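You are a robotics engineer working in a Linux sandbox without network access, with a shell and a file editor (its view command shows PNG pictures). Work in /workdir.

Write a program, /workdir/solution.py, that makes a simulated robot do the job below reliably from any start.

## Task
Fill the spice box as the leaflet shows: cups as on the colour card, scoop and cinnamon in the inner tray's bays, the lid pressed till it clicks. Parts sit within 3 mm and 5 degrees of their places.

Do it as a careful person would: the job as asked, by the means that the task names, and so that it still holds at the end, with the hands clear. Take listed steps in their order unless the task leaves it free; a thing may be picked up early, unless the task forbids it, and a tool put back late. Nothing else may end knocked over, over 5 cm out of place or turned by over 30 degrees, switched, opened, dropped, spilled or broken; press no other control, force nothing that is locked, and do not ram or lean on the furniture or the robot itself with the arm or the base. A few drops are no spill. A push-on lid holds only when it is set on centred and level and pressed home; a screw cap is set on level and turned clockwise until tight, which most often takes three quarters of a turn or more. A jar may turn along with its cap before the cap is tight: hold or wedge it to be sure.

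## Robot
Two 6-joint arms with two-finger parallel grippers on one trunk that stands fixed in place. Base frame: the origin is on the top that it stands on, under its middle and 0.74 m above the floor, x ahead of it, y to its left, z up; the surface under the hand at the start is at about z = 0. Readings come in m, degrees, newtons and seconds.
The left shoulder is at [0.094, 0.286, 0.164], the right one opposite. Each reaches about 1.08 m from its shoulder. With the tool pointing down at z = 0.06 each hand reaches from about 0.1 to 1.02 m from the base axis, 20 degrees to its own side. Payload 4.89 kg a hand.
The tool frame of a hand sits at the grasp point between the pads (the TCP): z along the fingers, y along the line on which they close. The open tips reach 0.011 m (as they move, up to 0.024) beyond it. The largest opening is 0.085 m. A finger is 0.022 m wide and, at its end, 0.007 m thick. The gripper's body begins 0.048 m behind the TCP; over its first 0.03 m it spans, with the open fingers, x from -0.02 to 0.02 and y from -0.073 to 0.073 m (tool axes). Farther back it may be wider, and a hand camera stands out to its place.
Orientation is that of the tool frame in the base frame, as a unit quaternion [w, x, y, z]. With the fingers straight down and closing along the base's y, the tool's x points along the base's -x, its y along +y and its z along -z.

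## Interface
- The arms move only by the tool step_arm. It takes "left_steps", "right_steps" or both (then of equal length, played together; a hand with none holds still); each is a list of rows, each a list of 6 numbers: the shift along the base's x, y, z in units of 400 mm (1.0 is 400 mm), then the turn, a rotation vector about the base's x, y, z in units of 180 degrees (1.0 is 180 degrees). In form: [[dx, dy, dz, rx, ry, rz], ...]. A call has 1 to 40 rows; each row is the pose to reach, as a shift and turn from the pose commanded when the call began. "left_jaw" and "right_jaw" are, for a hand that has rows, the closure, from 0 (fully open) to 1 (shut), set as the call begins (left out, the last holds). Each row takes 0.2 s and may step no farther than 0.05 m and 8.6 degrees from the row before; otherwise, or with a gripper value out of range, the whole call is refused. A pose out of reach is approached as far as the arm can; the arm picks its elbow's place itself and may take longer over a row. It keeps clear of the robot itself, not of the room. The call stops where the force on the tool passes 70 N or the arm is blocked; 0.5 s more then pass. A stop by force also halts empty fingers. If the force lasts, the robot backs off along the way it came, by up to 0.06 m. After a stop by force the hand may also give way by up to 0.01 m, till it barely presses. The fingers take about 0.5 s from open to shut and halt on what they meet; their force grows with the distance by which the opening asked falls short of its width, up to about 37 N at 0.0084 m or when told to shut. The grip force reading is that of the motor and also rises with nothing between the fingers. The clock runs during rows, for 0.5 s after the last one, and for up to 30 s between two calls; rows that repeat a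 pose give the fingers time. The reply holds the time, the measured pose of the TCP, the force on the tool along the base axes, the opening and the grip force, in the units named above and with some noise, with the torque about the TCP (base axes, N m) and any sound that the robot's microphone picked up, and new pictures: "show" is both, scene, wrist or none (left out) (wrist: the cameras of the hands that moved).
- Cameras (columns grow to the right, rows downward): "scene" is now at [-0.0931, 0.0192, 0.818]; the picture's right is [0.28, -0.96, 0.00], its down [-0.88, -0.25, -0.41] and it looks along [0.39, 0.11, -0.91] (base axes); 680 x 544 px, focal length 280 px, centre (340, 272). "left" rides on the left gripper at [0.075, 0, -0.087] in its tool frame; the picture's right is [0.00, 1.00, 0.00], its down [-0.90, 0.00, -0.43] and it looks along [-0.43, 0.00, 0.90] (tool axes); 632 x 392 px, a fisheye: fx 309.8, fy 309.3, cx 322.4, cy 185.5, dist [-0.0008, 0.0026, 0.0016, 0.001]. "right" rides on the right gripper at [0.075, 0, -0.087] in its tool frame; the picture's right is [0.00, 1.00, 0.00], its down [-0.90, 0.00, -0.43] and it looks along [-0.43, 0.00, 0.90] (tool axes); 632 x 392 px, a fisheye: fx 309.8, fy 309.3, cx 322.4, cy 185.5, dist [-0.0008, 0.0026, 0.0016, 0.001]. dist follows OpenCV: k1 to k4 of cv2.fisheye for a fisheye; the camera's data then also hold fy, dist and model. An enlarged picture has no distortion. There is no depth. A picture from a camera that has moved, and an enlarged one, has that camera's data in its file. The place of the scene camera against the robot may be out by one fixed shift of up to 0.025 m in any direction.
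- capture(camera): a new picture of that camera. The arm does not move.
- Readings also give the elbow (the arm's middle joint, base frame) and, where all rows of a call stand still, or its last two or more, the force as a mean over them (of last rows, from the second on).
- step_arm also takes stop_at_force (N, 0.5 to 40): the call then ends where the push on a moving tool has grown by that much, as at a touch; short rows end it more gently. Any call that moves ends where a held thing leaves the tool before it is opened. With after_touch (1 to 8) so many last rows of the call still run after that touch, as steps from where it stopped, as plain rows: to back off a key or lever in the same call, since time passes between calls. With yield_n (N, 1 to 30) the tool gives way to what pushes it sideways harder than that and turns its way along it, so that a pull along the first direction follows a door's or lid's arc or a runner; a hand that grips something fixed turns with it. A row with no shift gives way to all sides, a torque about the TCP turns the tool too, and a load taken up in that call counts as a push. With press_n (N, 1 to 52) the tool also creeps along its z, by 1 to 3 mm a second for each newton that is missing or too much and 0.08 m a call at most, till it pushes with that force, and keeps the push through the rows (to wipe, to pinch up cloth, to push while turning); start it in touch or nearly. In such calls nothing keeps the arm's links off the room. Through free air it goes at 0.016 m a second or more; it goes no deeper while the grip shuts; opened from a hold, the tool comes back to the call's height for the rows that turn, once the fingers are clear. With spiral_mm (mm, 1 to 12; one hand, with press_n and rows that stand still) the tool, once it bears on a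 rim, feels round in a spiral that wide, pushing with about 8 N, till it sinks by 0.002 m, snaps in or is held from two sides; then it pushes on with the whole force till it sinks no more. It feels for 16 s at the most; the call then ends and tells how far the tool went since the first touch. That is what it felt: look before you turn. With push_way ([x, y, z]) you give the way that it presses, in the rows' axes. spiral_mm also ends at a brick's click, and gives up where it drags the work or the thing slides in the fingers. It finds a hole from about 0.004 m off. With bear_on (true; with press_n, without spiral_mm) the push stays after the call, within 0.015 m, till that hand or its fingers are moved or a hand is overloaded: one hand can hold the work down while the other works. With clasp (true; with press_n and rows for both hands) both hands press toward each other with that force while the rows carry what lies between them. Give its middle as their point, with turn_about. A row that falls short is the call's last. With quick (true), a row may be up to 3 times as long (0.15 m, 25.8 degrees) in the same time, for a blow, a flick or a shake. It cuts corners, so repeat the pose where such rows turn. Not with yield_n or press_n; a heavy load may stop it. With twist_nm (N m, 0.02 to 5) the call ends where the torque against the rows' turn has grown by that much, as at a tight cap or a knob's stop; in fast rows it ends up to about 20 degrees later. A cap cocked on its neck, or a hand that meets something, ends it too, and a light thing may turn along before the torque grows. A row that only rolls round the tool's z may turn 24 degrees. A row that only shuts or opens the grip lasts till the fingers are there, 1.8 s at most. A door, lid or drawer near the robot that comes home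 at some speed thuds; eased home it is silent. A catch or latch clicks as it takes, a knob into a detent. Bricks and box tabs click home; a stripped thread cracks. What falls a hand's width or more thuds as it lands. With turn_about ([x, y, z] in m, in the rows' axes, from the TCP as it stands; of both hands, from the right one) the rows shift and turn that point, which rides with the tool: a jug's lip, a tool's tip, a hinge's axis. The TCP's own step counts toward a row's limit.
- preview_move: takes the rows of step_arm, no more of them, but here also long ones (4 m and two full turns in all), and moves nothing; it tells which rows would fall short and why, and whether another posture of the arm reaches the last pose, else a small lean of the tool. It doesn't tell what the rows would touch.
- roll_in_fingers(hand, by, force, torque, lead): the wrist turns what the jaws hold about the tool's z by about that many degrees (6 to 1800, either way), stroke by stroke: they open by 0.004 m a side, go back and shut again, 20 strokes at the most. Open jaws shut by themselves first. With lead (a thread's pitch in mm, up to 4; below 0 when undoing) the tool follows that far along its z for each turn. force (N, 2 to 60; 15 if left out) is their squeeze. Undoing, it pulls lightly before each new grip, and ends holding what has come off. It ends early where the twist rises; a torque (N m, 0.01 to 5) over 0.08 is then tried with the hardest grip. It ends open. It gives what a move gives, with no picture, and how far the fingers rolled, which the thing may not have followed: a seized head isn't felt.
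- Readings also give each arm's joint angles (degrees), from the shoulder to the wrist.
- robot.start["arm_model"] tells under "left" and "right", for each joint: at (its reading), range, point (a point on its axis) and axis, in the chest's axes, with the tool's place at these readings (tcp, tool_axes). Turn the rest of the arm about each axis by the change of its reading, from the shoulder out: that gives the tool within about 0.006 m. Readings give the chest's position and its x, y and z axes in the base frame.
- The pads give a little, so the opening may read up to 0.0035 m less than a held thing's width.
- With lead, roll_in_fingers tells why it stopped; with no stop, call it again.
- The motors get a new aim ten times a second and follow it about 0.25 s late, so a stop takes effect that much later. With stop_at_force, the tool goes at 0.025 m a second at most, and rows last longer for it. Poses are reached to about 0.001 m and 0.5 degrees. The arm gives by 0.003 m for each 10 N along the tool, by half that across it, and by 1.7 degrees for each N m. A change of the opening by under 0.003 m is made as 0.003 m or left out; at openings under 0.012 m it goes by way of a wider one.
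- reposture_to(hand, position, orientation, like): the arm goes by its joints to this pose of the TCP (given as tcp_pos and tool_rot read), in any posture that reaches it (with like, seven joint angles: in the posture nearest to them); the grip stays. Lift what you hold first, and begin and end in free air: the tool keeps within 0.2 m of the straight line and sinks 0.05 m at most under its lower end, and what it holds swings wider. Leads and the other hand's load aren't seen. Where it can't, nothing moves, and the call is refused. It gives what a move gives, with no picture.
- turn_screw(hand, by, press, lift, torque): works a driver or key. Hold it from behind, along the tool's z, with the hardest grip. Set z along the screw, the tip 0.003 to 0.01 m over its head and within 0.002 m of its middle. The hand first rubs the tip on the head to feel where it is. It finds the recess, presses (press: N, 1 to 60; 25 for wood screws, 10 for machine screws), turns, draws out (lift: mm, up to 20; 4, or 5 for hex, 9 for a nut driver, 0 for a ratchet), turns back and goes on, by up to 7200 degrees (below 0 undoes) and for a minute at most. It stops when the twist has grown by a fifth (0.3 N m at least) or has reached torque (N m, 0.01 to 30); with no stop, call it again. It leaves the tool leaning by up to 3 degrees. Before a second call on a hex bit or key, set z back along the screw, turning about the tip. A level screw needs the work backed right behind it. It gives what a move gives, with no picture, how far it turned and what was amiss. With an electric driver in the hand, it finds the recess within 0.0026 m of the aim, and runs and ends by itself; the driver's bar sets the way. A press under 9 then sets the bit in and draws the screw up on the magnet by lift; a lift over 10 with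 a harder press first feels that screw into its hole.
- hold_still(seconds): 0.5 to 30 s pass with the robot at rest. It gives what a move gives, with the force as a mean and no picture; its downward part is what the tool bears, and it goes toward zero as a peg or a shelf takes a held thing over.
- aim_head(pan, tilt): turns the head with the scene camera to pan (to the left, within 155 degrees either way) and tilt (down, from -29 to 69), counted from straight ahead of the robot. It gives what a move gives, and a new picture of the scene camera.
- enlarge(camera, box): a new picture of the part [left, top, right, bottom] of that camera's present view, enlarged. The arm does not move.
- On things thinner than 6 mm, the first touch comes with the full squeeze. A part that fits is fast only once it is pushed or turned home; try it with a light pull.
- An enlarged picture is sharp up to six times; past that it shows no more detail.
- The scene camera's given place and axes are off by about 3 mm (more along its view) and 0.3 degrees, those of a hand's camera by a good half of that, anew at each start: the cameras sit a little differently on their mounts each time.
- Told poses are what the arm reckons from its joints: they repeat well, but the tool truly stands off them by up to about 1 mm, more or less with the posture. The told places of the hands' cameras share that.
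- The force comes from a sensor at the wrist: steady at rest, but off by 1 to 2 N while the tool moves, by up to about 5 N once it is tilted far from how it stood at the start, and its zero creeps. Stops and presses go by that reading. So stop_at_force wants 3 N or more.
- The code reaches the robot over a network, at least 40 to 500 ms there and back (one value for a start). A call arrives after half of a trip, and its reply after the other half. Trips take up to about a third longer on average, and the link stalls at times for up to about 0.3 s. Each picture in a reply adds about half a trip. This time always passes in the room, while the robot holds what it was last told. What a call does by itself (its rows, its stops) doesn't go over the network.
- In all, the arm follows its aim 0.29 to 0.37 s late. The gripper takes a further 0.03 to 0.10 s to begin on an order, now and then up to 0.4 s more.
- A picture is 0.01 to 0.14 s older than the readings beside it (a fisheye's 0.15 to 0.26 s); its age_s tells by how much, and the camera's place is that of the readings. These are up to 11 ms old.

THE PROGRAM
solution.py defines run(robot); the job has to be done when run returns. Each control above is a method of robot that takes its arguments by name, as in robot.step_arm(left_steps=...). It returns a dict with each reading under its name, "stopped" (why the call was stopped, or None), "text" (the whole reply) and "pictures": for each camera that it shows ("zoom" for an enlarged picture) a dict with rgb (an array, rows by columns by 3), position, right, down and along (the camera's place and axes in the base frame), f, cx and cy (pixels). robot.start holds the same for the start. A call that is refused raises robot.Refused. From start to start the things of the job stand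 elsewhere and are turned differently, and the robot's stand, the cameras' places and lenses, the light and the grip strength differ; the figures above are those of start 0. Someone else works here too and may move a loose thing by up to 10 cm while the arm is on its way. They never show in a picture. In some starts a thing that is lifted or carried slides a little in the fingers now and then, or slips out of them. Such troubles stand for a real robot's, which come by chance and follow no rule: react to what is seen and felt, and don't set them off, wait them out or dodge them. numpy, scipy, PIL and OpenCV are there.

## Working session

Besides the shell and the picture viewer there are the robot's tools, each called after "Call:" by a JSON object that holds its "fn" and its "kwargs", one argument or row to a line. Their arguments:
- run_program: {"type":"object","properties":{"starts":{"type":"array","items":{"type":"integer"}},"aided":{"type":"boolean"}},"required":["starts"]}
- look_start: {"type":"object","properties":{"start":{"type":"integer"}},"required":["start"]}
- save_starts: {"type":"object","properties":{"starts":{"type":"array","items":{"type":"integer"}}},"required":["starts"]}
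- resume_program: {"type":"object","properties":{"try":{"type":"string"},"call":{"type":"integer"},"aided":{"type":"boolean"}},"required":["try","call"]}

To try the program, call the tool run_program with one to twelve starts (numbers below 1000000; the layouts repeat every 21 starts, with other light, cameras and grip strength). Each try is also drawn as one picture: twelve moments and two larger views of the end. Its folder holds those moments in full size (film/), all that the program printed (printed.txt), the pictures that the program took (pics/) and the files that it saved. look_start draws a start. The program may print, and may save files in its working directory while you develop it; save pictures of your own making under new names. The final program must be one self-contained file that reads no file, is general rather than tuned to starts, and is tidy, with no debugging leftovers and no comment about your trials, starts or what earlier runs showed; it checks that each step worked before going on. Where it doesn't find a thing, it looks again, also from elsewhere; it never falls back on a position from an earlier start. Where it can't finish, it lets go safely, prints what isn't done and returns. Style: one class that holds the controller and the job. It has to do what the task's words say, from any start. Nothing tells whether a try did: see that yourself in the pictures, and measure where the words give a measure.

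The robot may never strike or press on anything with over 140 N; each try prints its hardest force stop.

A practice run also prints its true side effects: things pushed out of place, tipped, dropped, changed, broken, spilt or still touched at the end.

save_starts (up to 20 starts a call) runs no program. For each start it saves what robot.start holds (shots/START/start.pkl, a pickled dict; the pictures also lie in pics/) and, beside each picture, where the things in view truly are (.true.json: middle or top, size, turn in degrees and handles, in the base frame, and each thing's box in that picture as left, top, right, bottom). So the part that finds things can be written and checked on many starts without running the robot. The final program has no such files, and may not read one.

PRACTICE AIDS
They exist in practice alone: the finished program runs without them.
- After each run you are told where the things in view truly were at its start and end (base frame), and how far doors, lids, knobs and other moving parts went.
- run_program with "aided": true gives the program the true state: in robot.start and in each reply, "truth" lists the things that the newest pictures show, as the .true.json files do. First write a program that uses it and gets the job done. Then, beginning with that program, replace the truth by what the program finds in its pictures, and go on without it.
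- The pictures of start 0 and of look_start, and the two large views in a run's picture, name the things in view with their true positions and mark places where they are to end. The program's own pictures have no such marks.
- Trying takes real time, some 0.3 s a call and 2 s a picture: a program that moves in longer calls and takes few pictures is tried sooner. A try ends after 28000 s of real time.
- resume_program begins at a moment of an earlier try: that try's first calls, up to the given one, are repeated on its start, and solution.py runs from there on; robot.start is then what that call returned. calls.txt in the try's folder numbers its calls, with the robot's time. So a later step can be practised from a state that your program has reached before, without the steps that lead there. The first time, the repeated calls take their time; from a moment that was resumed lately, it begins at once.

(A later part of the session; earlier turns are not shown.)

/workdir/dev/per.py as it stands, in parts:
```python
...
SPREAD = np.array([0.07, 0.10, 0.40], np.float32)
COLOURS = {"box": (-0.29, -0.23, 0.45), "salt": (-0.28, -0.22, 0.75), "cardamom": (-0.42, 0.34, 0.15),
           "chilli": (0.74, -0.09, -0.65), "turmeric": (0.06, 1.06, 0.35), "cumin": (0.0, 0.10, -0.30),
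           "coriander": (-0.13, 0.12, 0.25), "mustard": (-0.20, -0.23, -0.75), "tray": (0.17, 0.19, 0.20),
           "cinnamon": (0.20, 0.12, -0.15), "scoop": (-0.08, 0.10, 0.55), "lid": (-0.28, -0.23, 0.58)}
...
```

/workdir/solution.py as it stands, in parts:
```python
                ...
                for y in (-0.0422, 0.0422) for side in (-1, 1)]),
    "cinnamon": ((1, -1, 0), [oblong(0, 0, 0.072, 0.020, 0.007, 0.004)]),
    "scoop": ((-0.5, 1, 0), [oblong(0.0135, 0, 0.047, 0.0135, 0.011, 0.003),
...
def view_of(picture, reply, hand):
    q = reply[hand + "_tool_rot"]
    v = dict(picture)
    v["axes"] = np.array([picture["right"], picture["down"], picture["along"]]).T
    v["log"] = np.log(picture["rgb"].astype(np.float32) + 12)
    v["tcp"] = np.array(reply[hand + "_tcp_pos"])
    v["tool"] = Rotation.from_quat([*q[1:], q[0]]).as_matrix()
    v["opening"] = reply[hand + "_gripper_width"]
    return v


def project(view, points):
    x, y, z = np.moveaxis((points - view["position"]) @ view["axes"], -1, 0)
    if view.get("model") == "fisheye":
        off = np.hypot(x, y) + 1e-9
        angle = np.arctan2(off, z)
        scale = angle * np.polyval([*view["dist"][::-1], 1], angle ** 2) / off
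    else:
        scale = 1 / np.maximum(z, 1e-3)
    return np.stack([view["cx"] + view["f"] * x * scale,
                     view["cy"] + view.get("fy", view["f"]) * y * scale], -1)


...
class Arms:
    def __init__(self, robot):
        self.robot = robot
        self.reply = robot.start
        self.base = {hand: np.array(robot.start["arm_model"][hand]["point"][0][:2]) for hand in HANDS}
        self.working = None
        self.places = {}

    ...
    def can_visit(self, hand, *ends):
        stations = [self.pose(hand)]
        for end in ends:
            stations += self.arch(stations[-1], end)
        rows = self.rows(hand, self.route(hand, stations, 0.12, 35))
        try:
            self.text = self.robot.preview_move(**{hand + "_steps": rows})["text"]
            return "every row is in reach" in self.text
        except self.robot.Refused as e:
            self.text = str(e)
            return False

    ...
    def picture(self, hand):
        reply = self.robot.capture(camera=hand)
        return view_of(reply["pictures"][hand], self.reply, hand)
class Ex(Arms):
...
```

```bash
cd /workdir && cat > dev/sol.py <<'E'
"""Fills the spice box as its leaflet and colour card show, and presses the lid shut.

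A pose is [x, y, z, yaw, pitch, roll] in metres and degrees, in the base frame.  A thing's pose is
that of the middle of its foot, with x along its length.  A hand's pose is that of its TCP; its
angles are zero with the fingers straight down and the camera toward the robot, and its pitch is
called lean.
"""
import cv2
import numpy as np
from scipy import ndimage
from scipy.spatial.transform import Rotation

# The job, in the leaflet's order.  Each cup's bearing in the ring is that on the colour card.
CUPS = {"salt": None, "cardamom": -60, "chilli": -120, "turmeric": 180, "cumin": 120, "coriander": 60, "mustard": 0}
PARTS = [*CUPS, "tray", "cinnamon", "scoop", "lid"]
RING_RADIUS, BAY_OFFSET = 0.059, 0.0422
BOX_RADIUS, BOX_HEIGHT = 0.092, 0.074
SEAT = {"box": 0.0, "cup": 0.004, "tray": 0.042, "cinnamon": 0.045, "scoop": 0.045, "lid": 0.063}
SYMMETRY = {"tray": 180, "cinnamon": 180, "scoop": 360}

# The room that things take up, as upright cylinders: (place along the thing, radius, height).
BULK = {
    "box": [(0, 0.093, BOX_HEIGHT)],
    "cup": [(0, 0.028, 0.038)],
    "tray": [(0, 0.087, 0.010), (0, 0.0105, 0.027)],
    "cinnamon": [(x, 0.014, 0.019) for x in (-0.026, 0, 0.026)],
    "scoop": [(x, 0.014, 0.014) for x in (-0.0235, 0, 0.0235)],
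    "lid": [(0, 0.097, 0.016), (0, 0.014, 0.040)],
}

# Grips: the opening on the thing, the opening to come and go with, the opening asked for to hold,
# the fingertips' height over the thing's foot, the pads' bite, and for long things the hand's turn
# and place on them.  Cups stand too close in the box for anything but fingers spread inside them.
SPREAD = dict(width=0.030, free=0.008, hold=0.030, tips=0.0255, bite=0, cost=0)
GRIPS = {
    "cup": [SPREAD, dict(width=0.054, free=0.070, hold=0.047, tips=0.010, bite=0.012, cost=30)],
    "tray": [dict(width=0.021, free=0.033, hold=0.011, tips=0.011, bite=0.008, cost=0)],
    "cinnamon": [dict(width=0.020, free=0.029, hold=0.011, tips=0.0068, bite=0.004, turn=0, cost=0),
                 dict(width=0.072, free=0.084, hold=0.063, tips=0.0068, bite=0.004, turn=90, cost=20)],
    "scoop": [dict(width=0.012, free=0.023, hold=0.0, tips=0.0064, bite=0.003, turn=0, along=0.005, cost=0),
              dict(width=0.074, free=0.085, hold=0.065, tips=0.0064, bite=0.003, turn=90, cost=30)],
    "lid": [dict(width=0.028, free=0.042, hold=0.018, tips=0.021, bite=0.010, cost=0)],
}

# Colours against that of the table: log red/green, log green/blue, log green.
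TINT = np.array([[1, 0, 0], [-1, 1, 1], [0, -1, 0]], np.float32)
TINT_SCATTER = np.array([0.07, 0.10, 0.40])
COLOURS = {
    "box": (-0.29, -0.23, 0.45), "salt": (-0.28, -0.22, 0.75), "cardamom": (-0.42, 0.34, 0.15),
    "chilli": (0.74, -0.09, -0.65), "turmeric": (0.06, 1.06, 0.35), "cumin": (0.0, 0.11, -0.60),
    "coriander": (-0.13, 0.12, 0.25), "mustard": (-0.20, -0.23, -0.75), "tray": (0.18, 0.22, 0.30),
    "cinnamon": (0.20, 0.12, -0.15), "scoop": (-0.08, 0.10, 0.55), "lid": (-0.28, -0.23, 0.58),
}
CELL = 0.002
STANDING = np.array([0.01, 0.01, 0.0007, 10, 0.01, 0.01])
HANGING = np.array([0.005, 0.005, 0.003, 5, 4, 4])

# The robot.  A finger's back is FINGER_THICKNESS from its pad at FINGER_RISE over its tip.
HANDS = ("left", "right")
DOWN = np.diag([-1.0, 1.0, -1.0])
EYE, SIGHT = np.array([0.075, 0, -0.087]), np.array([-0.326, 0, 0.946])
OPEN = 0.085
FINGER_RISE = np.array([0, 0.006, 0.008, 0.016, 0.026, 0.033, 0.040, 0.055, 0.070])
FINGER_THICKNESS = np.array([0.007, 0.007, 0.012, 0.013, 0.014, 0.017, 0.024, 0.035, 0.045])
WRIST_NEAREST, WRIST_FARTHEST = 0.236, 0.86
CRUISE = 0.14
PARKED = {"left": np.array([-0.03, 0.91, 0.30, 70, 0, 0]), "right": np.array([0.40, -0.40, 0.30, 0, 0, 0])}
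LOOKOUTS = [(0.20, -0.45), (0.42, -0.36), (0.40, -0.08), (0.15, -0.19),
            (0.13, 0.17), (0.40, 0.15), (0.22, 0.38), (0.42, 0.45), (0.20, 0.60)]


class SpiceBoxFiller:
    def __init__(self, robot):
        self.robot = robot
        self.reply = robot.start
        self.base = {hand: np.array(robot.start["arm_model"][hand]["point"][0][:2]) for hand in HANDS}
        self.shapes = self.build_shapes()
        self.mount = {}
        self.places = {}
        self.hand = None
        self.load = None
        self.clicked = False
        self.tries = dict.fromkeys(PARTS, 0)

    # ------------------------------------------------------------------ the job

    def run(self):
        try:
            self.survey()
            while not self.clicked:
                name = next((part for part in PARTS if not self.in_place(part)), None)
                self.tries[name or "lid"] += 1
                if self.tries[name or "lid"] > 9:
                    raise RuntimeError(f"the {name or 'lid'} will not go to its place")
                if name:
                    self.transfer(name)
                else:
                    self.press_lid()
            print("The spice box is filled and its lid has clicked shut.")
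        except (RuntimeError, self.robot.Refused) as trouble:
            undone = [part for part in PARTS if part == "lid" or not self.in_place(part)]
            print(f"Stopped: {trouble}. Not done: {', '.join(undone)}.")
        self.withdraw()

    def withdraw(self):
        if self.load:
            self.set_aside()
        if self.hand:
            self.travel(self.hand, PARKED[self.hand])

    def goal(self, name):
        box = self.places["box"]
        goal = np.array([*box[:2], SEAT[self.kind(name)], 90, 0, 0])
        if CUPS.get(name) is not None:
            goal[:2] += RING_RADIUS * self.heading(CUPS[name])
        elif name in ("cinnamon", "scoop") and self.in_box("tray"):
            tray = self.places["tray"]
            goal[3] = -90 + self.wrap(tray[3] - 90, 180)
            goal[:2] = tray[:2] + BAY_OFFSET * self.heading(goal[3] + (90 if name == "cinnamon" else -90))
        return goal

    def in_box(self, name):
        return (name in self.places and "box" in self.places
                and np.hypot(*(self.places[name] - self.places["box"])[:2]) < BOX_RADIUS)

    def covered(self, name):
        covers = {"cup": ("tray", "lid"), "lid": (), "box": ("lid",)}.get(self.kind(name), ("lid",))
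        return self.in_box(name) and any(self.in_box(cover) for cover in covers)

    def in_place(self, name):
        if not self.in_box(name):
            return False
        miss = self.places[name] - self.goal(name)
        turned = abs(self.wrap(miss[3], SYMMETRY[name])) if name in SYMMETRY else 0
        shift, turn = (0.005, 0) if name == "lid" else (0.0016, 2.0) if self.tries[name] < 5 else (0.0026, 4.0)
        return self.covered(name) or (np.hypot(*miss[:2]) <= shift and turned <= turn)

    def transfer(self, name):
        """Moves a part to its place, or else to a spot from which it can be taken there."""
        spot, way = None, self.choose(self.ways(name, self.places[name], self.goal(name), True))
        if way is None:
            spot, way = self.stopover(name)
        hand, grip, take, leave = way
        if not (self.pick(name, grip, take) and self.place(leave, spot)):
            self.locate(name)
        elif spot is None:
            self.inspect()

    def pick(self, name, grip, take):
        hand, planned = self.hand, self.places[name]
        top = planned[2] + BULK[self.kind(name)][-1][2]
        if not self.travel(hand, self.raised(take, max(top + 0.012, 0.048) + self.tip(grip["free"])), opening=grip["free"]):
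            return False
        seen = self.measure(self.picture(), name, planned)
        if seen is None:
            return False
        take = self.carried(take, planned, seen)
        self.places[name] = seen
        if self.lower(take) < 0.002:
            self.set_opening(grip["hold"])
            gripped = self.measure(self.picture(), name, seen)
            if (gripped is not None and np.hypot(*(gripped - seen)[:2]) < 0.004
                    and abs(self.reply[hand + "_gripper_width"] - grip["width"]) < 0.005):
                self.load = dict(name=name, grip=grip, hand=self.pose(hand), thing=gripped)
                return True
            self.set_opening(grip["free"])
        return False

    def place(self, leave, spot):
        """Carries the load to its place, or to a spot on the table, and lets it go there."""
        hand, name = self.hand, self.load["name"]
        for _ in range(3):
            target = self.target(name, leave, spot)
            if not self.carry(self.carried(self.load["hand"], self.load["thing"], target)):
                break
            view = self.picture()
            if not self.check_load(view):
                break
            if spot is None:
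                box = self.measure(view, "box", self.places["box"])
                if box is None:
                    self.set_aside()
                    self.locate("box")
                    return False
                self.note("box", box)
            target = self.target(name, leave, spot)
            if self.set_down(target):
                return True
        if self.load and self.check_load(self.picture()):
            self.set_aside()
        return False

    def target(self, name, leave, spot):
        """Where the load is to stand, turned so that the hand's yaw comes nearest to the planned one."""
        target = self.goal(name) if spot is None else spot.copy()
        yaw = self.load["thing"][3] + leave[3] - self.load["hand"][3]
        target[3] = yaw + self.wrap(target[3] - yaw, SYMMETRY[name]) if name in SYMMETRY else yaw
        return target

    def carry(self, leave):
        """Takes the load over the hand's pose leave, no higher than the things on the way require."""
        hand, start = self.hand, self.pose(self.hand)
        height = BOX_HEIGHT + 0.016 + self.load["hand"][2] - self.load["thing"][2]
        lifted = start + [0, 0, np.clip(height - start[2], 0, 0.012), 0, 0, 0]
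        above = np.r_[leave[:2], height, leave[3:]]
        return self.move(hand, [lifted], 0.006) and self.move(hand, self.arch(hand, lifted, above, height), 0.028)

    def check_load(self, view):
        """Measures how the load sits in the fingers; lets go and tells so if it is gone."""
        hand, load = self.pose(self.hand), self.load
        expected = self.carried(load["thing"], load["hand"], hand)
        seen, agreement = self.fit(view, load["name"], expected, STANDING)
        if agreement < 0.5:
            self.places[load["name"]] = expected * [1, 1, 0, 1, 0, 0]
            self.let_go()
            return False
        load.update(hand=hand, thing=seen)
        return True

    def set_down(self, target):
        hand, load = self.hand, self.load
        leave = self.carried(load["hand"], load["thing"], target)
        self.move(hand, [np.r_[leave[:2], self.pose(hand)[2], leave[3:]]], 0.01)
        if self.lower(leave - [0, 0, 0.0005, 0, 0, 0]) > 0.007:
            return False
        self.places[load["name"]] = target
        self.let_go()
        return True

    def let_go(self):
        self.set_opening(self.load["grip"]["free"])
        self.load = None
        self.move(self.hand, [self.raised(self.pose(self.hand), CRUISE)], 0.02)

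    def set_aside(self):
        """Puts the load down on the nearest free spot of the table."""
        hand, load = self.hand, self.load
        here = self.carried(load["thing"], load["hand"], self.pose(hand)) * [1, 1, 0, 1, 0, 0]
        for spot in self.free_spots(load["name"], here)[:12]:
            leave = self.carried(load["hand"], load["thing"], spot)
            if self.in_reach(hand, leave) and self.can_visit(hand, leave) and self.carry(leave) and self.set_down(spot):
                return
        self.lower(self.pose(hand) * [1, 1, 0, 1, 1, 1])
        self.places[load["name"]] = here
        self.let_go()

    def press_lid(self):
        """Presses on the knob with the shut fingers, harder each time, till the lid clicks."""
        hand, lid = self.hand, self.places["lid"]
        knob = np.array([*lid[:2], SEAT["lid"] + BULK["lid"][1][2] + self.tip(0), self.pose(hand)[3], 0, 0])
        self.travel(hand, knob + [0, 0, 0.02, 0, 0, 0], opening=0)
        early = self.lower(knob - [0, 0, 0.004, 0, 0, 0]) - 0.004
        if self.reply["stopped"] and early < 0.004:
            for force in (25, 38, 52):
                if not self.clicked:
                    self.step(hand, [[0] * 6] * 10, press_n=force)
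        self.move(hand, [self.raised(self.pose(hand), CRUISE + 0.03)], 0.02)
        if not self.clicked:
            self.locate("lid")
            self.transfer("lid")

    # ------------------------------------------------------------------ planning

    def grasp(self, grip, thing, yaw, lean):
        slant = np.radians(lean)
        height = grip["tips"] + grip["bite"] * np.cos(slant) + 0.011 * abs(np.sin(slant))
        touch = np.r_[thing[:2] + grip.get("along", 0) * self.heading(thing[3]), thing[2] + height, yaw, lean, 0]
        return self.backed(touch, self.tip(min(grip["width"], grip["free"])) - grip["bite"])

    def hand_points(self, pose, opening):
        reach = self.tip(opening)
        corners = np.vstack([
            np.c_[np.where(FINGER_RISE < 0.04, 0.0115, 0.02), opening / 2 + FINGER_THICKNESS, reach - FINGER_RISE],
            [[0.0115, opening / 2, reach], [0.02, 0.073, -0.048], [0.02, 0.04, -0.048], [0.04, 0.03, -0.08],
             [0.045, 0.045, -0.15]]])
        points = np.vstack([corners * [x, y, 1] for x in (-1, 0, 1) for y in (-1, 1)]
                           + [EYE + [x, y, 0.015] for x in (-0.015, 0.025) for y in (-0.025, 0.025)])
        return points @ (self.axes(pose) @ DOWN).T + pose[:3]

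    def cylinders(self, names):
        """The robot's posts and the named things as rows of x, y, radius and top."""
        rows = [[*base, 0.08, 0.25] for base in self.base.values()] + [[0, 0, 0.06, 1.0]]
        for name in names:
            pose = self.places[name]
            rows += [[*pose[:2] + along * self.heading(pose[3]), radius, pose[2] + height]
                     for along, radius, height in BULK[self.kind(name)]]
        return np.array(rows)

    def awkwardness(self, hand, pose, opening, obstacles):
        """Grows as the hand nears other things or leans; infinite where it cannot go."""
        if not self.in_reach(hand, pose):
            return np.inf
        points = self.hand_points(pose, opening)
        beside = np.linalg.norm(points[:, None, :2] - obstacles[:, :2], axis=2) - obstacles[:, 2]
        gaps = np.maximum(beside, points[:, 2:] - obstacles[:, 3]).min(0)
        wall = np.abs(np.linalg.norm(points[:, :2] - self.places["box"][:2], axis=1) - BOX_RADIUS) - 0.001
        gaps = np.r_[gaps, np.maximum(wall, points[:, 2] - BOX_HEIGHT).min() - 0.002]
        if gaps.min() < 0.001:
            return np.inf
        out = pose[:2] - self.base[hand]
        askew = abs(self.wrap(pose[3] - self.bearing(out)))
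        cramped = np.interp(np.hypot(*out), [0.20, 0.26], [0.4, 0.03])
        return 30 * np.exp(-gaps / 0.006).sum() + 0.5 * pose[4] + cramped * askew

    def ways(self, name, start, end, into_box):
        """Ways to bring a thing from start to end, best first, as (hand, grip, take, leave)."""
        obstacles = self.cylinders([other for other in self.places if other not in (name, "box")])
        found = []
        for hand, other in (HANDS, HANDS[::-1]):
            if start[2] == 0 and np.hypot(*(start[:2] - self.base[other])) < 0.3:
                continue
            for grip in GRIPS[self.kind(name)]:
                if name in CUPS and into_box and grip is not SPREAD:
                    continue
                opening = max(grip["free"], grip["width"])
                yaws = start[3] + grip["turn"] + np.array([0, 180]) if "turn" in grip else np.arange(-180, 180, 15)
                turns = end[3] - start[3] + np.arange(0, 360, SYMMETRY[name]) if name in SYMMETRY else np.arange(0, 360, 15)
                for lean in [0] if grip is SPREAD else range(0, 41, 5):
                    leave_costs = {}
                    for yaw in yaws:
                        take = self.unwound(hand, self.grasp(grip, start, yaw, lean))
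                        cost = self.awkwardness(hand, take, opening, obstacles) + grip["cost"] + 40 * (hand != self.hand)
                        for turn in turns if cost < np.inf else ():
                            key = round(yaw + turn) % 360
                            if key not in leave_costs:
                                leave = self.unwound(hand, self.grasp(grip, end, yaw + turn, lean))
                                leave_costs[key] = leave, self.awkwardness(hand, leave, opening, obstacles)
                            leave, more = leave_costs[key]
                            if more < np.inf:
                                found.append((cost + more + 0.03 * abs(leave[3] - take[3]), (hand, grip, take, leave)))
        return [way for _, way in sorted(found, key=lambda entry: entry[0])]

    def choose(self, ways, previews=24):
        """The first of the ways that the arm can really go."""
        refused = set()
        for hand, grip, take, leave in ways:
            if len(refused) >= previews:
                break
            if (hand, *take) in refused or (hand, *leave) in refused:
                continue
            self.use(hand)
            if not self.can_visit(hand, take):
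                refused.add((hand, *take))
            elif not self.can_visit(hand, take, leave):
                refused.add((hand, *leave))
            else:
                return hand, grip, take, leave
        return None

    def free_spots(self, name, near):
        """Poses on the open table that leave room round the thing, nearest first."""
        obstacles = self.cylinders([other for other in self.places if other != name])
        size = max(abs(along) + radius for along, radius, _ in BULK[self.kind(name)])
        spots = np.mgrid[0.08:0.47 - size:0.02, -0.44:0.62:0.02].reshape(2, -1).T
        room = np.linalg.norm(spots[:, None] - obstacles[:, :2], axis=2) - obstacles[:, 2] - size
        spots = spots[(room.min(1) > 0.025) & (room[:, :2].min(1) > 0.18 - size)]
        return [np.array([*spot, 0, near[3], 0, 0]) for spot in sorted(spots, key=lambda spot: np.hypot(*(spot - near[:2])))]

    def stopover(self, name):
        """A spot on the table from which the part can go to its place, and a way to bring it there."""
        start, chances = self.places[name], 8
        for spot in self.free_spots(name, start):
            spot[3] += 45 * (chances % 3 - 1) * (name in SYMMETRY)
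            if np.hypot(*(spot - start)[:2]) > 0.03 and self.ways(name, spot, self.goal(name), True):
                way = self.choose(self.ways(name, start, spot, False))
                if way is not None:
                    return spot, way
                chances -= 1
                if not chances:
                    break
        raise RuntimeError(f"no hand can get at the {name}")

    # ------------------------------------------------------------------ looking

    def survey(self, near=None):
        """Looks over the table, first from high up and then from closer, till every thing is found."""
        points = LOOKOUTS if near is None else sorted(LOOKOUTS, key=lambda point: np.hypot(*(point - near[:2])))
        for distance, shift in ((0.38, (0, 0)), (0.27, (-0.06, 0.06)), (0.27, (0.07, -0.07))):
            for point in points:
                missing = [name for name in COLOURS if name not in self.places]
                if not missing:
                    return
                view = self.look(HANDS[point[1] < 0], np.array([*np.add(point, shift), 0]), distance)
                for name in missing if view else ():
                    self.find(view, name)
        missing = [name for name in COLOURS if name not in self.places]
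        if missing:
            raise RuntimeError(f"the {' and the '.join(missing)} cannot be found")

    def locate(self, name):
        """Finds a thing anew: where it was last, and failing that anywhere."""
        last = self.places[name]
        hand = self.hand if self.in_box(name) else HANDS[int(last[1] < 0)]
        contents = self.contents() if name == "box" else []
        del self.places[name]
        view = self.look(hand, last[:3] + [0, 0, 0.03], 0.25)
        if not (view and self.find(view, name)):
            self.survey(last)
        for part in contents:
            self.places[part][:2] += self.places["box"][:2] - last[:2]

    def contents(self):
        return [part for part in PARTS if self.in_box(part)]

    def note(self, name, pose):
        for part in self.contents() if name == "box" else ():
            self.places[part][:2] += pose[:2] - self.places["box"][:2]
        self.places[name] = pose

    def inspect(self):
        """Measures the box and all that shows in it."""
        names = [name for name in ["box", *self.contents()] if not self.covered(name)]
        view = self.look(self.hand, self.places["box"][:3] + [0, 0, BOX_HEIGHT], 0.23)
        view = view and self.closer(view, "box", self.places["box"])
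        for name in names:
            seen = self.measure(view, name, self.places[name]) if view else None
            if seen is None:
                self.locate(name)
            else:
                self.note(name, seen)

    def calibrate(self):
        """Finds how the camera truly sits on the hand, from the box's rim seen from three sides."""
        hand = self.hand
        for _ in range(3):
            box = self.places["box"]
            facing = self.bearing(box[:2] - self.base[hand])
            views = [self.look(hand, box[:3] + [0, 0, BOX_HEIGHT], 0.23, facing + turn + np.array([0, -20, 20, -40, 40]))
                     for turn in (-100, 100, 0)]
            views = [self.closer(view, "box", box) for view in views if view]
            start = np.r_[np.zeros(6), box[:2]]
            state, slack = start.copy(), np.array([0.002, 0.002, 0.004] + [0.003] * 3 + [0.05] * 2)
            for reach in (0.009, 0.005, 0.002, 0.0015) if len(views) > 1 else ():
                terms = []
                for view in views:
                    view = self.remounted(view, state[:6])
                    points, planes, misses, strength = self.trace(view, "box", np.r_[state[6:], box[2:]], reach)
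                    swing = np.cross(planes, points - view["position"])
                    terms.append(np.c_[-planes @ view["tool"], swing @ view["tool"], planes[:, :2], misses, strength])
                terms = np.vstack(terms)
                state += self.solve(terms[:, :8], terms[:, 8], terms[:, 9], state - start, slack, reach)
            box = np.r_[state[6:], box[2:]]
            fits = [self.measure(self.remounted(view, state[:6]), "box", box) for view in views]
            if len(views) > 1 and all(seen is not None and np.abs(seen - box)[:2].max() < 0.0015 for seen in fits):
                self.mount[hand] = state[:6]
                self.note("box", box)
                return
            self.locate("box")
        raise RuntimeError("the box cannot be measured")

    def look(self, hand, point, distance, yaws=None):
        """A picture with the point in the free part of the hand camera's view, or None."""
        self.change_to(hand)
        facing, posts, poses = self.bearing(point[:2] - self.base[hand]), self.cylinders([]), []
        for lean in (10, 19, 27, 35, 43):
            for yaw in facing + np.arange(-90, 91, 30) if yaws is None else yaws:
                pose = np.array([0, 0, 0, yaw, lean, 0.0])
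                pose[:3] = point - self.axes(pose) @ DOWN @ (EYE + distance * SIGHT)
                room = np.linalg.norm(self.hand_points(pose, OPEN)[:, None, :2] - posts[:, :2], axis=2) - posts[:, 2]
                if self.in_reach(hand, pose) and room.min() > 0.03:
                    poses.append((abs(lean - 19) + 0.1 * abs(yaw - (facing if yaws is None else yaws[0])), pose))
        for _, pose in sorted(poses, key=lambda entry: entry[0])[:14]:
            if self.can_visit(hand, pose):
                self.move(hand, [self.raised(self.pose(hand), CRUISE)], 0.02)
                self.travel(hand, pose, opening=OPEN)
                return self.picture()
        return None

    def picture(self):
        view = self.view_of(self.robot.capture(camera=self.hand)["pictures"][self.hand])
        grid = self.plane(view["position"], 0.3, 0, 0.005)
        tints = self.sample(view, grid)[self.visible(view, grid)] @ TINT
        warm = tints[(tints[:, 0] > 0.12) & (tints[:, 0] < 0.5)]
        view["wood"] = np.median(warm if len(warm) else tints, 0)
        return view

    def closer(self, view, name, pose):
        """An enlarged picture of the thing."""
        pixels = self.project(view, self.outline(view, name, pose)[0])
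        size = view["log"].shape[1::-1]
        half = min(0.55 * np.ptp(pixels, axis=0).max() + 12, min(size) / 2)
        middle = np.clip((pixels.min(0) + pixels.max(0)) / 2, half, np.subtract(size, half))
        box = [int(edge) for edge in (*(middle - half), *(middle + half))]
        return self.view_of(self.robot.enlarge(camera=self.hand, box=box)["pictures"]["zoom"]) | {"wood": view["wood"]}

    def view_of(self, picture):
        pose = self.pose(self.hand)
        view = dict(picture, log=np.log(picture["rgb"].astype(np.float32) + 12),
                    axes=np.array([picture["right"], picture["down"], picture["along"]]).T,
                    tcp=pose[:3], tool=self.axes(pose) @ DOWN, opening=self.reply[self.hand + "_gripper_width"])
        return self.remounted(view, self.mount.get(self.hand, np.zeros(6)))

    @staticmethod
    def remounted(view, mount):
        return dict(view, position=view["position"] + view["tool"] @ mount[:3],
                    axes=Rotation.from_rotvec(view["tool"] @ mount[3:]).as_matrix() @ view["axes"])

    # ------------------------------------------------------------------ reading pictures

    def build_shapes(self):
        """For each shape: the mix of log colours that falls across its edges, the edges, and a patch of its colour.

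        An edge point is x, y, the height of the wall's top and foot, and the wall's normal.
        """
        def circle(radius, top, foot=None, side=1, count=48, x=0.0, gap=0):
            out = self.heading(np.linspace(gap, 360 - gap, 2 * count + 1)[1::2])
            return np.c_[out * radius + [x, 0], np.tile([top, top if foot is None else foot], (count, 1)), out * side]

        def oblong(x, y, length, width, top, foot=None, side=1, normals=(0, 90, 180, 270)):
            rows = []
            for normal in normals:
                reach, extent = (width, length) if normal % 180 else (length, width)
                for along in np.linspace(-0.5, 0.5, max(4, int(extent / 0.004))) * (extent - 0.005):
                    point = [x, y] + self.heading(normal) * reach / 2 + self.heading(normal + 90) * along
                    rows.append([*point, top, top if foot is None else foot, *self.heading(normal) * side])
            return np.array(rows)

        spice = [circle(radius, 0.034, count=16) for radius in (0.008, 0.016)]
        bays = [oblong(0, y, 0.087 + side * 0.0036, 0.037 + side * 0.0036, 0.008, side=side)
                for y in (-BAY_OFFSET, BAY_OFFSET) for side in (-1, 1)]
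        shapes = {
            "box": ((-1, 0, 1), [circle(0.0918, BOX_HEIGHT, count=120)], [circle(0.088, BOX_HEIGHT)]),
            "cup": ((0, 0, 0.8), [circle(0.0277, 0.038), circle(0.0259, 0.038, side=-1)], spice),
            "salt": ((0, 0, 1.2), [circle(0.0275, 0.038), circle(0.0257, 0.038, 0.024, side=-1)], spice),
            "tray": ((1, 0, -0.5), [circle(0.0877, 0.010, count=72), circle(0.0825, 0.010, side=-1, count=72), *bays],
                     [circle(0.085, 0.010)]),
            "cinnamon": ((1.6, -1.6, 0), [oblong(0, 0, 0.072, 0.020, 0.007, 0.004, normals=(90, 270)),
                                          oblong(0, 0, 0.072, 0.020, 0.012, 0.004, normals=(0, 180)),
                                          oblong(0, 0, 0.003, 0.011, 0.018, side=-1, normals=(0, 180))],
                         [oblong(0, 0, 0.055, 0.008, 0.014)]),
            "scoop": ((-0.5, 1.3, 0), [oblong(0.0135, 0, 0.047, 0.0122, 0.011, 0.003, normals=(0, 90, 270)),
                                       circle(0.0136, 0.014, 0.0, count=20, x=-0.0235, gap=40)],
                      [oblong(0.0135, 0, 0.036, 0.004, 0.012)]),
            "lid": ((-0.6, 0, 1.2), [circle(0.0945, 0.016, count=90), circle(0.0704, 0.016, side=-1, count=72)],
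                    [circle(0.083, 0.016)]),
        }
        shapes = {key: dict(mix=np.float32(mix), edges=np.vstack(edges), patch=np.vstack(patch)[:, :3])
                  for key, (mix, edges, patch) in shapes.items()}
        rough = dict.fromkeys(CUPS, circle(0.0262, 0.038))
        return {name: dict(shape := shapes.get(name, shapes["cup"]), rough=rough.get(name, shape["edges"])) for name in COLOURS}

    @staticmethod
    def plane(centre, half, height, cell):
        marks = np.arange(-half, half, cell)
        return np.stack(np.broadcast_arrays(centre[0] + marks[:, None], centre[1] + marks, height), -1)

    @staticmethod
    def project(view, points):
        x, y, z = np.moveaxis((points - view["position"]) @ view["axes"], -1, 0)
        if view.get("model") == "fisheye":
            off = np.hypot(x, y) + 1e-9
            angle = np.arctan2(off, z)
            scale = angle * np.polyval([*view["dist"][::-1], 1], angle ** 2) / off
        else:
            scale = 1 / np.maximum(z, 1e-3)
        return np.stack([view["cx"] + view["f"] * x * scale, view["cy"] + view.get("fy", view["f"]) * y * scale], -1)

    def sample(self, view, points):
        pixels = (self.project(view, points) - 0.5).astype(np.float32)
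        return cv2.remap(view["log"], pixels[..., 0], pixels[..., 1], cv2.INTER_LINEAR, borderMode=cv2.BORDER_REPLICATE)

    def visible(self, view, points):
        """Which points lie in the picture and not behind the hand's own fingers."""
        middle = np.array(view["log"].shape[1::-1]) / 2
        rays = points - view["position"]
        seen = (np.abs(self.project(view, points) - middle) < middle - 3).all(-1)
        seen &= rays @ view["axes"][:, 2] > 0.55 * np.linalg.norm(rays, axis=-1)
        eye, rays = (view["position"] - view["tcp"]) @ view["tool"], rays @ view["tool"]
        for x in (0.013, 0, -0.013):
            share = (x - eye[0]) / np.minimum(rays[..., 0], -1e-6)
            beside = np.abs(eye[1] + share * rays[..., 1]) - view["opening"] / 2
            rise = self.tip(view["opening"]) - eye[2] - share * rays[..., 2]
            finger = (rise > -0.002) & (beside > -0.003) & (beside < np.interp(rise, FINGER_RISE, FINGER_THICKNESS) + 0.003)
            seen &= ~((share < 1) & (finger | (rise > 0.052)))
        return seen

    def unlikeness(self, view, name, colours):
        return np.linalg.norm((colours @ TINT - view["wood"] - COLOURS[name]) / TINT_SCATTER, axis=-1)

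    def colour_miss(self, view, name, pose):
        points = self.shapes[name]["patch"] @ self.axes(pose).T + pose[:3]
        colours = self.sample(view, points[None])[0][self.visible(view, points)]
        return np.median(self.unlikeness(view, name, colours)) if len(colours) else np.inf

    def candidates(self, view, name, floor):
        """Likely poses of a thing at the height floor: where its colour ends along its outline."""
        edges = self.shapes[name]["rough"]
        grid = self.plane(view["position"], 0.85 * view["position"][2], floor + np.median(edges[:, 2]), CELL / 2)
        unlike = self.unlikeness(view, name, cv2.GaussianBlur(self.sample(view, grid), (0, 0), 1.2)[::2, ::2])
        grid = grid[::2, ::2]
        seen = self.visible(view, grid).astype(np.float32)
        slopes = np.float32(np.gradient(unlike))
        slopes *= seen / (np.hypot(*slopes) + 0.25)
        size = int(np.hypot(*edges[:, :2].T).max() / CELL) + 4
        best, yaws = np.full(seen.shape, -1.0), np.zeros(seen.shape)
        for yaw in range(0, SYMMETRY.get(name, 1), 6):
            turn = self.axes([0, 0, 0, yaw, 0, 0])[:2, :2]
            blobs = np.exp(-(np.arange(-size, size + 1) - (edges[:, :2] @ turn.T / CELL)[..., None]) ** 2 / 1.5)
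            stencil = np.float32([(blobs[:, 0].T * normal) @ blobs[:, 1] for normal in turn @ edges[:, 4:].T])
            weight = np.hypot(*stencil)
            across, along, shown = (cv2.filter2D(image, -1, kernel, borderType=cv2.BORDER_CONSTANT)
                                    for image, kernel in zip((*slopes, seen), (*stencil, weight)))
            score = (across + along) / np.maximum(shown, 0.7 * weight.sum())
            yaws[score > best] = yaw
            best = np.maximum(best, score)
        peaks = sorted(zip(*np.nonzero((best == ndimage.maximum_filter(best, 21)) & (best > 0.28))), key=lambda peak: -best[peak])
        return [np.array([*grid[peak][:2], floor, yaws[peak], 0, 0]) for peak in peaks[:5]]

    def find(self, view, name):
        """Searches a picture for a thing, and notes its place once an enlarged picture bears it out."""
        seat = SEAT[self.kind(name)]
        for floor in (0, seat) if seat > 0.01 and "box" in self.places else (0,):
            for guess in self.candidates(view, name, floor):
                inside = "box" in self.places and np.hypot(*(guess - self.places["box"])[:2]) < BOX_RADIUS
                guess[2] = seat * inside
                guess, agreement = self.fit(view, name, guess, STANDING)
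                guess[2] = seat * inside
                if agreement > 0.4 and self.colour_miss(view, name, guess) < (5 if name == "tray" else 2.5):
                    close = self.closer(view, name, guess)
                    pose = self.measure(close, name, guess, 0.65)
                    if pose is not None and self.colour_miss(close, name, pose) < 2:
                        self.places[name] = pose
                        return True
        return False

    def measure(self, view, name, guess, needed=0.5):
        """The pose of a thing that stands near the guess, or None if it is not there."""
        pose, agreement = self.fit(view, name, guess, STANDING)
        return np.r_[pose[:2], guess[2], pose[3], 0, 0] if agreement >= needed else None

    def outline(self, view, name, pose):
        """The thing's edge points as the camera sees them, their normals, and its upward axis."""
        edges, turn = self.shapes[name]["edges"], self.axes(pose)
        eye = (view["position"] - pose[:3]) @ turn
        facing = ((eye[:2] - edges[:, :2]) * edges[:, 4:]).sum(1) > 0
        points = np.c_[edges[:, :2], np.where(facing, edges[:, 3], edges[:, 2])] @ turn.T + pose[:3]
        return points, edges[:, 4:] @ turn[:, :2].T, turn[:, 2]

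    def trace(self, view, name, pose, reach):
        """Finds the edge in the picture near each visible point of the outline.

        Gives the points, the planes through camera and edge, the points' distances from them and the edges' strength.
        """
        points, normals, up = self.outline(view, name, pose)
        steps = np.arange(-reach - 0.002, reach + 0.0021, 0.0002)
        along = np.cross(normals, up)
        probes = points[:, None] + steps[:, None] * normals[:, None]
        profile = np.mean([self.sample(view, probes + aside * along[:, None]) for aside in (-0.001, 0, 0.001)], 0)
        fall = -5 * ndimage.gaussian_filter1d(profile @ self.shapes[name]["mix"], 2.5, order=1)
        fall *= ((fall > np.roll(fall, 1, 1)) & (fall >= np.roll(fall, -1, 1)) & (fall > 0)
                 & (np.abs(steps) <= reach) & self.visible(view, probes))
        found = np.arange(len(points)), (fall * np.exp(-(steps / reach) ** 2)).argmax(1)
        planes = np.cross(probes[found] - view["position"], along)
        planes /= np.linalg.norm(planes, axis=1, keepdims=True)
        misses = (planes * (points - view["position"])).sum(1)
        seen = self.visible(view, points)
        return points[seen], planes[seen], misses[seen], fall[found][seen]

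    @staticmethod
    def solve(slopes, misses, strength, drift, slack, reach):
        """A robust least squares step; slack tells how far each unknown is likely to drift from its guess."""
        step = np.zeros(len(slack))
        for _ in range(5):
            weights = np.clip(strength / 0.2, 0, 1) / (1 + ((misses + slopes @ step) / (0.7 * reach)) ** 2) ** 2 * 1e6
            step = -np.linalg.solve((slopes.T * weights) @ slopes + np.diag(slack ** -2.0),
                                    (slopes.T * weights) @ misses + drift / slack ** 2)
        return step

    def fit(self, view, name, guess, slack):
        """Draws the thing's outline onto its edges; gives the pose and the share of the outline that agrees."""
        pose = np.array(guess, float)
        for reach in (0.007, 0.004, 0.002, 0.0015):
            points, planes, misses, strength = self.trace(view, name, pose, reach)
            hinges = np.radians([[0, 0, 1], [*self.heading(pose[3] + 90), 0], self.axes(pose)[:, 0]])
            slopes = np.c_[planes, np.cross(points - pose[:3], planes) @ hinges.T]
            step = self.solve(slopes, misses, strength, pose - guess, slack, reach)
            pose += step
        tolerance = 0.0006 + 0.6 * np.linalg.norm(pose[:3] - view["position"]) / view["f"]
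        agrees = (np.abs(misses + slopes @ step) < tolerance) & (strength > 0.04)
        return pose, agrees.sum() / max(len(agrees), 0.3 * len(self.shapes[name]["edges"]))

    # ------------------------------------------------------------------ moving

    def pose(self, hand):
        w, *vector = self.reply[hand + "_tool_rot"]
        turn = Rotation.from_matrix(Rotation.from_quat([*vector, w]).as_matrix() @ DOWN)
        return self.unwound(hand, np.r_[self.reply[hand + "_tcp_pos"], turn.as_euler("ZYX", degrees=True)])

    def wrist(self, hand, pose):
        """Where the wrist stands, seen from above and from the arm's base."""
        return self.backed(pose, 0.242)[:2] - self.base[hand]

    def arm_bearing(self, hand, pose):
        wrist = self.wrist(hand, pose)
        aside = np.degrees(np.arcsin(min(1, 0.134 / np.hypot(*wrist))))
        return self.bearing(wrist) + (aside if hand == "left" else -aside)

    def unwound(self, hand, pose):
        """The same pose, with the yaw counted as the last joint has to turn for it."""
        bearing = self.arm_bearing(hand, pose)
        return np.r_[pose[:3], bearing + self.wrap(pose[3] - bearing), pose[4:]]

    def in_reach(self, hand, pose):
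        return (WRIST_NEAREST < np.hypot(*self.wrist(hand, pose)) < WRIST_FARTHEST
                and abs(self.wrap(pose[3] - self.arm_bearing(hand, pose))) < 160)

    def arch(self, hand, start, end, height=CRUISE):
        """Stations up from start, across and down to end; a wide swing goes round the front of the base."""
        start, top = (self.unwound(hand, self.raised(pose, height)) for pose in (start, end))
        first, last = (self.bearing(self.wrist(hand, pose)) for pose in (start, top))
        middle = (start + top) / 2
        middle[:2] += 0.3 * self.heading((first + last) / 2) - self.wrist(hand, middle)
        return [start, middle, top, end] if abs(last - first) > 110 else [start, top, end]

    def route(self, hand, stations, pace, turn=8.0):
        """Evenly paced poses through the stations that keep the wrist away from the arm's base."""
        stations, poses = [self.unwound(hand, station) for station in stations], []
        for start, end in zip(stations, stations[1:]):
            line = np.linspace(start, end, 31)
            wrists = np.array([self.wrist(hand, pose) for pose in line])
            radii = np.hypot(*wrists.T)
            least = np.minimum(0.28, np.min([radii[i] + 0.4 * np.hypot(*(wrists - wrists[i]).T) for i in (0, -1)], 0))
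            line[:, :2] += wrists * np.maximum(0, least / radii - 1)[:, None]
            moves = np.diff(line, axis=0)
            effort = np.r_[0, np.cumsum(np.maximum(np.linalg.norm(moves[:, :3], axis=1) / pace,
                                                   np.linalg.norm(moves[:, 3:], axis=1) / turn) + 1e-9)]
            marks = np.linspace(0, effort[-1], int(effort[-1] + 1.99))[1:]
            poses += list(np.transpose([np.interp(marks, effort, column) for column in line.T]))
        return poses

    def rows(self, hand, poses):
        now = self.pose(hand)
        return [[*(pose[:3] - now[:3]) / 0.4, *Rotation.from_matrix(self.axes(pose) @ self.axes(now).T).as_rotvec() / np.pi]
                for pose in poses]

    def can_visit(self, hand, *ends):
        stations = [self.pose(hand)]
        for end in ends:
            stations += self.arch(hand, stations[-1], end)
        rows = self.rows(hand, self.route(hand, stations, 0.12, 35) + stations[-1:])
        try:
            return "every row is in reach" in self.robot.preview_move(**{hand + "_steps": rows})["text"]
        except self.robot.Refused:
            return False

    def step(self, hand, rows, opening=None, **options):
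        if opening is not None:
            options[hand + "_jaw"] = float(np.clip(1 - opening / OPEN, 0, 1))
        self.reply = self.robot.step_arm(**{hand + "_steps": rows}, **options)
        self.clicked |= "snap" in str(self.reply.get("heard"))
        return not self.reply["stopped"]

    def move(self, hand, stations, pace=0.04, **options):
        """Goes through the stations; tells whether the hand got to the last one."""
        poses = self.route(hand, [self.pose(hand), *stations], pace)
        if not poses and "opening" in options:
            poses = stations[-1:]
        for first in range(0, len(poses), 38):
            part = poses[first:first + 38]
            if (not self.step(hand, self.rows(hand, part + part[-1:]), **options)
                    or np.linalg.norm(self.pose(hand)[:3] - part[-1][:3]) > 0.005):
                return False
        return True

    def travel(self, hand, end, **options):
        return self.move(hand, self.arch(hand, self.pose(hand), end), **options)

    def lower(self, end):
        """Goes down gently till end or a touch; gives the height that is left."""
        near = end + (self.pose(self.hand) - end) * [1, 1, 1, 0, 0, 0] * min(1, 0.008 / max(self.pose(self.hand)[2] - end[2], 1e-6))
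        if self.move(self.hand, [near], 0.005, stop_at_force=4):
            self.move(self.hand, [end], 0.002, stop_at_force=4)
        return self.pose(self.hand)[2] - end[2]

    def set_opening(self, opening):
        self.step(self.hand, [[0] * 6] * 4, opening)

    def change_to(self, hand):
        if self.hand != hand:
            other = HANDS[hand == "left"]
            self.travel(other, PARKED[other])
            self.hand = hand

    def use(self, hand):
        self.change_to(hand)
        if hand not in self.mount:
            self.calibrate()
            self.change_to(hand)

    # ------------------------------------------------------------------ geometry

    @staticmethod
    def kind(name):
        return "cup" if name in CUPS else name

    @staticmethod
    def tip(opening):
        """How far the fingertips reach beyond the TCP."""
        return np.interp(opening, [0.021, 0.035, 0.047, 0.059, OPEN], [0.0243, 0.0232, 0.0215, 0.0193, 0.011])

    @staticmethod
    def heading(angle):
        return np.stack([np.cos(np.radians(angle)), np.sin(np.radians(angle))], -1)

    @staticmethod
    def bearing(vector):
        return np.degrees(np.arctan2(vector[1], vector[0]))

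    @staticmethod
    def wrap(angle, period=360):
        return (angle + period / 2) % period - period / 2

    @staticmethod
    def axes(pose):
        return Rotation.from_euler("ZYX", pose[3:], degrees=True).as_matrix()

    def backed(self, pose, distance):
        return np.r_[pose[:3] + distance * self.axes(pose)[:, 2], pose[3:]]

    def raised(self, pose, height):
        """The pose drawn back along the fingers till it is at least that high."""
        return self.backed(pose, max(0, height - pose[2]) / self.axes(pose)[2, 2])

    def carried(self, pose, start, end):
        """Where the pose gets to if it is fixed to something that goes from start to end."""
        turn = self.axes(end) @ self.axes(start).T
        angles = Rotation.from_matrix(turn @ self.axes(pose)).as_euler("ZYX", degrees=True)
        return np.r_[end[:3] + turn @ (pose[:3] - start[:3]), angles]


def run(robot):
    SpiceBoxFiller(robot).run()
E
cat > dev/hook.py <<'E'


# ---- dev harness (logging only)
import pickle, sys, traceback
_N={'salt':'salt cup','cardamom':'cardamom cup','chilli':'chilli cup','turmeric':'turmeric cup','cumin':'cumin cup','coriander':'coriander cup','mustard':'mustard seed cup','tray':'inner tray','cinnamon':'cinnamon bundle','scoop':'spice scoop','lid':'spice box lid','box':'spice box'}
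def _f(p): return '['+' '.join(['%.4f'%x for x in p[:3]]+['%.0f'%x for x in p[3:5]])+']'
class _Rob:
    def __init__(s,r,o): s._r=r; s._o=o; s.start=r.start; s.Refused=r.Refused; s.n=0
    def __getattr__(s,k):
        def call(**a):
            s.n+=1
            try: r=getattr(s._r,k)(**a)
            except s.Refused as e: s._o.log('REFUSED',k,str(e)[:200]); raise
            for t in r.get('truth') or []: s._o.true[t['name']]=t
            if k in('capture','enlarge'): s._o.lasttruth=r.get('truth')
            if k=='preview_move' and 'every row' not in r['text']: s._o.log('  preview',r['text'][:130].replace('\n',' '))
            if k=='step_arm':
                h='left' if 'left_steps' in a else 'right'
                if r['stopped']: s._o.log('  STOP',r['stopped'][:110],r[h+'_tcp_pos'],r[h+'_force'],r[h+'_gripper_width'])
                if r.get('heard'): s._o.log('  HEARD',r['heard'])
            return r
        return call
class Dev(SpiceBoxFiller):
    def __init__(s,robot):
        s.true={t['name']:t for t in robot.start.get('truth') or []}; s.data=[]; s.lasttruth=None
        super().__init__(_Rob(robot,s))
    def log(s,*a): print('%4d %6.1f'%(s.robot.n,s.reply['time']),*a)
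    def tpose(s,n):
        t=s.true.get(_N[n]); return None if t is None else np.array([*t['centre'][:2],t['foot_top_z'][0],t['yaw'],t['tilt'],0])
    def err(s,n,p):
        t=s.tpose(n)
        if t is None: return ''
        d=(p-t)[:3]*1e3
        return 'err(%.1f %.1f %.1f%s%s)'%(*d,' %.1fdeg'%s.wrap(p[3]-t[3],SYMMETRY[n]) if n in SYMMETRY else '',' TILT %d'%t[4] if t[4]>1 else '')
    def view_of(s,p):
        v=super().view_of(p); v['id']=len(s.data); fr=sys._getframe(2); fr=fr.f_back if fr.f_code.co_name=='look' else fr
        s.data.append(dict({k:x for k,x in v.items() if k not in('log','rgb')},png=cv2.imencode('.png',p['rgb'],[cv2.IMWRITE_PNG_COMPRESSION,1])[1],truth=s.lasttruth,tag=fr.f_code.co_name,hand=s.hand,n=s.robot.n,fits=[],load=s.load and dict(s.load),wood=None)); return v
    def fit(s,v,n,g,sl):
        p,q=super().fit(v,n,g,sl); fr=sys._getframe(1); fr=fr.f_back if fr.f_code.co_name=='measure' else fr; who=fr.f_code.co_name
        d=s.data[v['id']]; d['fits'].append((who,n,np.array(g),sl,p,q)); d['wood']=v['wood']
        if who!='calibrate' and not(who=='find' and v.get('model')=='fisheye') and not(who=='inspect' and q>.7 and np.abs(p-g)[:2].max()<.0004):
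            s.log('  fit #%d'%v['id'],who,n,_f(p),'q %.2f'%q,'d(%.1f %.1f %.1f %.1f %.1f %.1f)'%(*(p-g)[:3]*1e3,*(p-g)[3:]),s.err(n,p),'col %.1f'%s.colour_miss(v,n,p))
        return p,q
    def calibrate(s):
        super().calibrate(); m=s.mount[s.hand]; s.log('calib',s.hand,(m[:3]*1e3).round(1),np.degrees(m[3:]).round(2),s.err('box',s.places['box']))
    def pick(s,n,grip,take):
        s.log('PICK',n,s.hand,'w',grip['width'],_f(take)); ok=super().pick(n,grip,take); s.log('  picked',ok,'w',s.reply[s.hand+'_gripper_width'],'dz %.1f'%((s.pose(s.hand)[2]-take[2])*1e3)); return ok
    def place(s,leave,spot):
        s.log('  to',_f(leave),'spot' if spot is not None else ''); ok=super().place(leave,spot)
        if not ok: s.log('  PLACE FAILED')
        return ok
    def locate(s,n): s.log('LOCATE',n); super().locate(n)
    def set_aside(s): s.log('SET ASIDE'); super().set_aside()
    def let_go(s):
        n=s.load['name']; s.log('  let go',_f(s.pose(s.hand)),'F',s.reply[s.hand+'_force'],'w',s.reply[s.hand+'_gripper_width']); super().let_go()
    def inspect(s):
        super().inspect(); s.log('  inspect',' '.join('%s(%.1f %.1f%s)'%(n[:4],*(s.places[n]-s.goal(n))[:2]*1e3,' %.1fd'%s.wrap((s.places[n]-s.goal(n))[3],SYMMETRY[n]) if n in SYMMETRY else '') for n in s.contents() if not s.covered(n)))
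    def move(s,h,st,pace=.04,**o):
        ok=super().move(h,st,pace,**o)
        if not ok and not s.reply['stopped']: s.log('  SHORT',_f(st[-1]),_f(s.pose(h)))
        return ok
def run(robot):
    d=Dev(robot)
    try: d.run()
    except Exception: traceback.print_exc(file=sys.stdout)
    pickle.dump(d.data,open('data.pkl','wb')); print('END tries',{k:v for k,v in d.tries.items() if v!=1}); print('.'*1500)
E
cat > dev/build.sh <<'E'
cd /workdir; cat dev/sol.py dev/hook.py "$@" > solution.py; python -c "import ast;ast.parse(open('/workdir/solution.py').read())"
E
sh dev/build.sh
```

```text
(no output)
```

Call:
{"fn": "run_program", "kwargs": {
  "starts": [0],
  "aided": true
}}

```text
start 0: the program ran to its end; ended at 867 s after 610 calls; force stops 0; side effects: none; picture: runs/016_start0/film.png
truly, at the start (base frame, m): spice box middle [0.273, 0.119, 0.037], turned -95.0 degrees; salt cup middle [0.455, 0.379, 0.019], turned 13.0 degrees; turmeric cup middle [0.439, 0.511, 0.019], turned 155.0 degrees; chilli cup middle [0.466, 0.179, 0.019], turned -10.0 degrees; cardamom cup middle [0.294, 0.419, 0.019], turned -36.0 degrees; mustard seed cup middle [0.466, 0.278, 0.019], turned 59.0 degrees; coriander cup middle [0.251, 0.31, 0.019], turned -68.0 degrees; cumin cup middle [0.111, 0.28, 0.019], turned 176.0 degrees; inner tray middle [0.175, -0.142, 0.014], turned 11.0 degrees; spice scoop middle [0.479, -0.249, 0.007], turned 157.0 degrees; cinnamon bundle middle [0.424, -0.153, 0.009], turned -165.0 degrees; spice box lid middle [0.473, 0.01, 0.02], turned -90.0 degrees; colour card middle [0.682, -0.035, 0.124], turned -90.0 degrees; spice box leaflet middle [0.662, 0.347, 0.133], turned -89.0 degrees
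truly, at the end (base frame, m): spice box middle [0.269, 0.114, 0.037], turned -97.0 degrees; salt cup middle [0.27, 0.114, 0.023], turned 10.0 degrees; turmeric cup middle [0.21, 0.113, 0.023], turned 139.0 degrees; chilli cup middle [0.239, 0.062, 0.023], turned -101.0 degrees; cardamom cup middle [0.298, 0.062, 0.023], turned -53.0 degrees; mustard seed cup middle [0.329, 0.115, 0.023], turned 60.0 degrees; coriander cup middle [0.299, 0.166, 0.023], turned -114.0 degrees; cumin cup middle [0.24, 0.164, 0.023], turned 87.0 degrees; inner tray middle [0.362, 0.301, 0.014], turned 91.0 degrees; spice scoop middle [0.479, -0.249, 0.007], turned 157.0 degrees; cinnamon bundle middle [0.424, -0.153, 0.009], turned -165.0 degrees; spice box lid middle [0.473, 0.01, 0.02], turned -90.0 degrees
0.1 0.6 0.1 0.0 0.0) err(-2.2 -0.6 1.2 0.4deg) col 0.9
 594  840.5   fit #162 place box [0.2724 0.1077 0.0003 0 0] q 0.41 d(4.7 -4.9 0.3 0.0 0.0 0.0) err(3.4 -6.3 0.3) col 1.0
 594  840.5 SET ASIDE
 599  849.2   STOP stopped in row 5 (left hand): the force on the tool changed by as much as was asked; the commanded pose now li [0.3628, 0.3007, 0.0348] [0.4, 0.7, -0.1] 0.0209
 599  851.1   let go [0.3628 0.3007 0.0348 -60 -0] F [0.4, 0.7, -0.1] w 0.0209
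 601  855.1 LOCATE box
 605  857.5   fit #164 find box [0.2676 0.1129 0.0004 0 -0] q 1.00 d(0.1 0.7 0.4 0.0 -0.0 -0.0) err(-1.4 -1.1 0.4) col 1.6
 605  857.5   PLACE FAILED
 605  857.5 LOCATE tray
 609  860.5   fit #166 find tray [0.3616 0.2991 -0.0005 90 0] q 1.00 d(0.3 0.0 -0.5 0.0 0.0 0.0) err(-0.4 -1.9 -0.5 -0.6deg) col 0.7
Stopped: the tray will not go to its place. Not done: tray, cinnamon, scoop, lid.
END tries {'cardamom': 2, 'chilli': 5, 'turmeric': 3, 'cumin': 2, 'coriander': 2, 'tray': 10, 'cinnamon': 0, 'scoop': 0, 'lid': 0}
............................................................................................................................................................................................................................................................................................................................................................................................................................................................................................................................................................................................................................................................................................................................................................................................................................................................................................................................................................................................................................................................................................................................................................................................................................................................................................................................................................................................................................................................................................................................................................
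```

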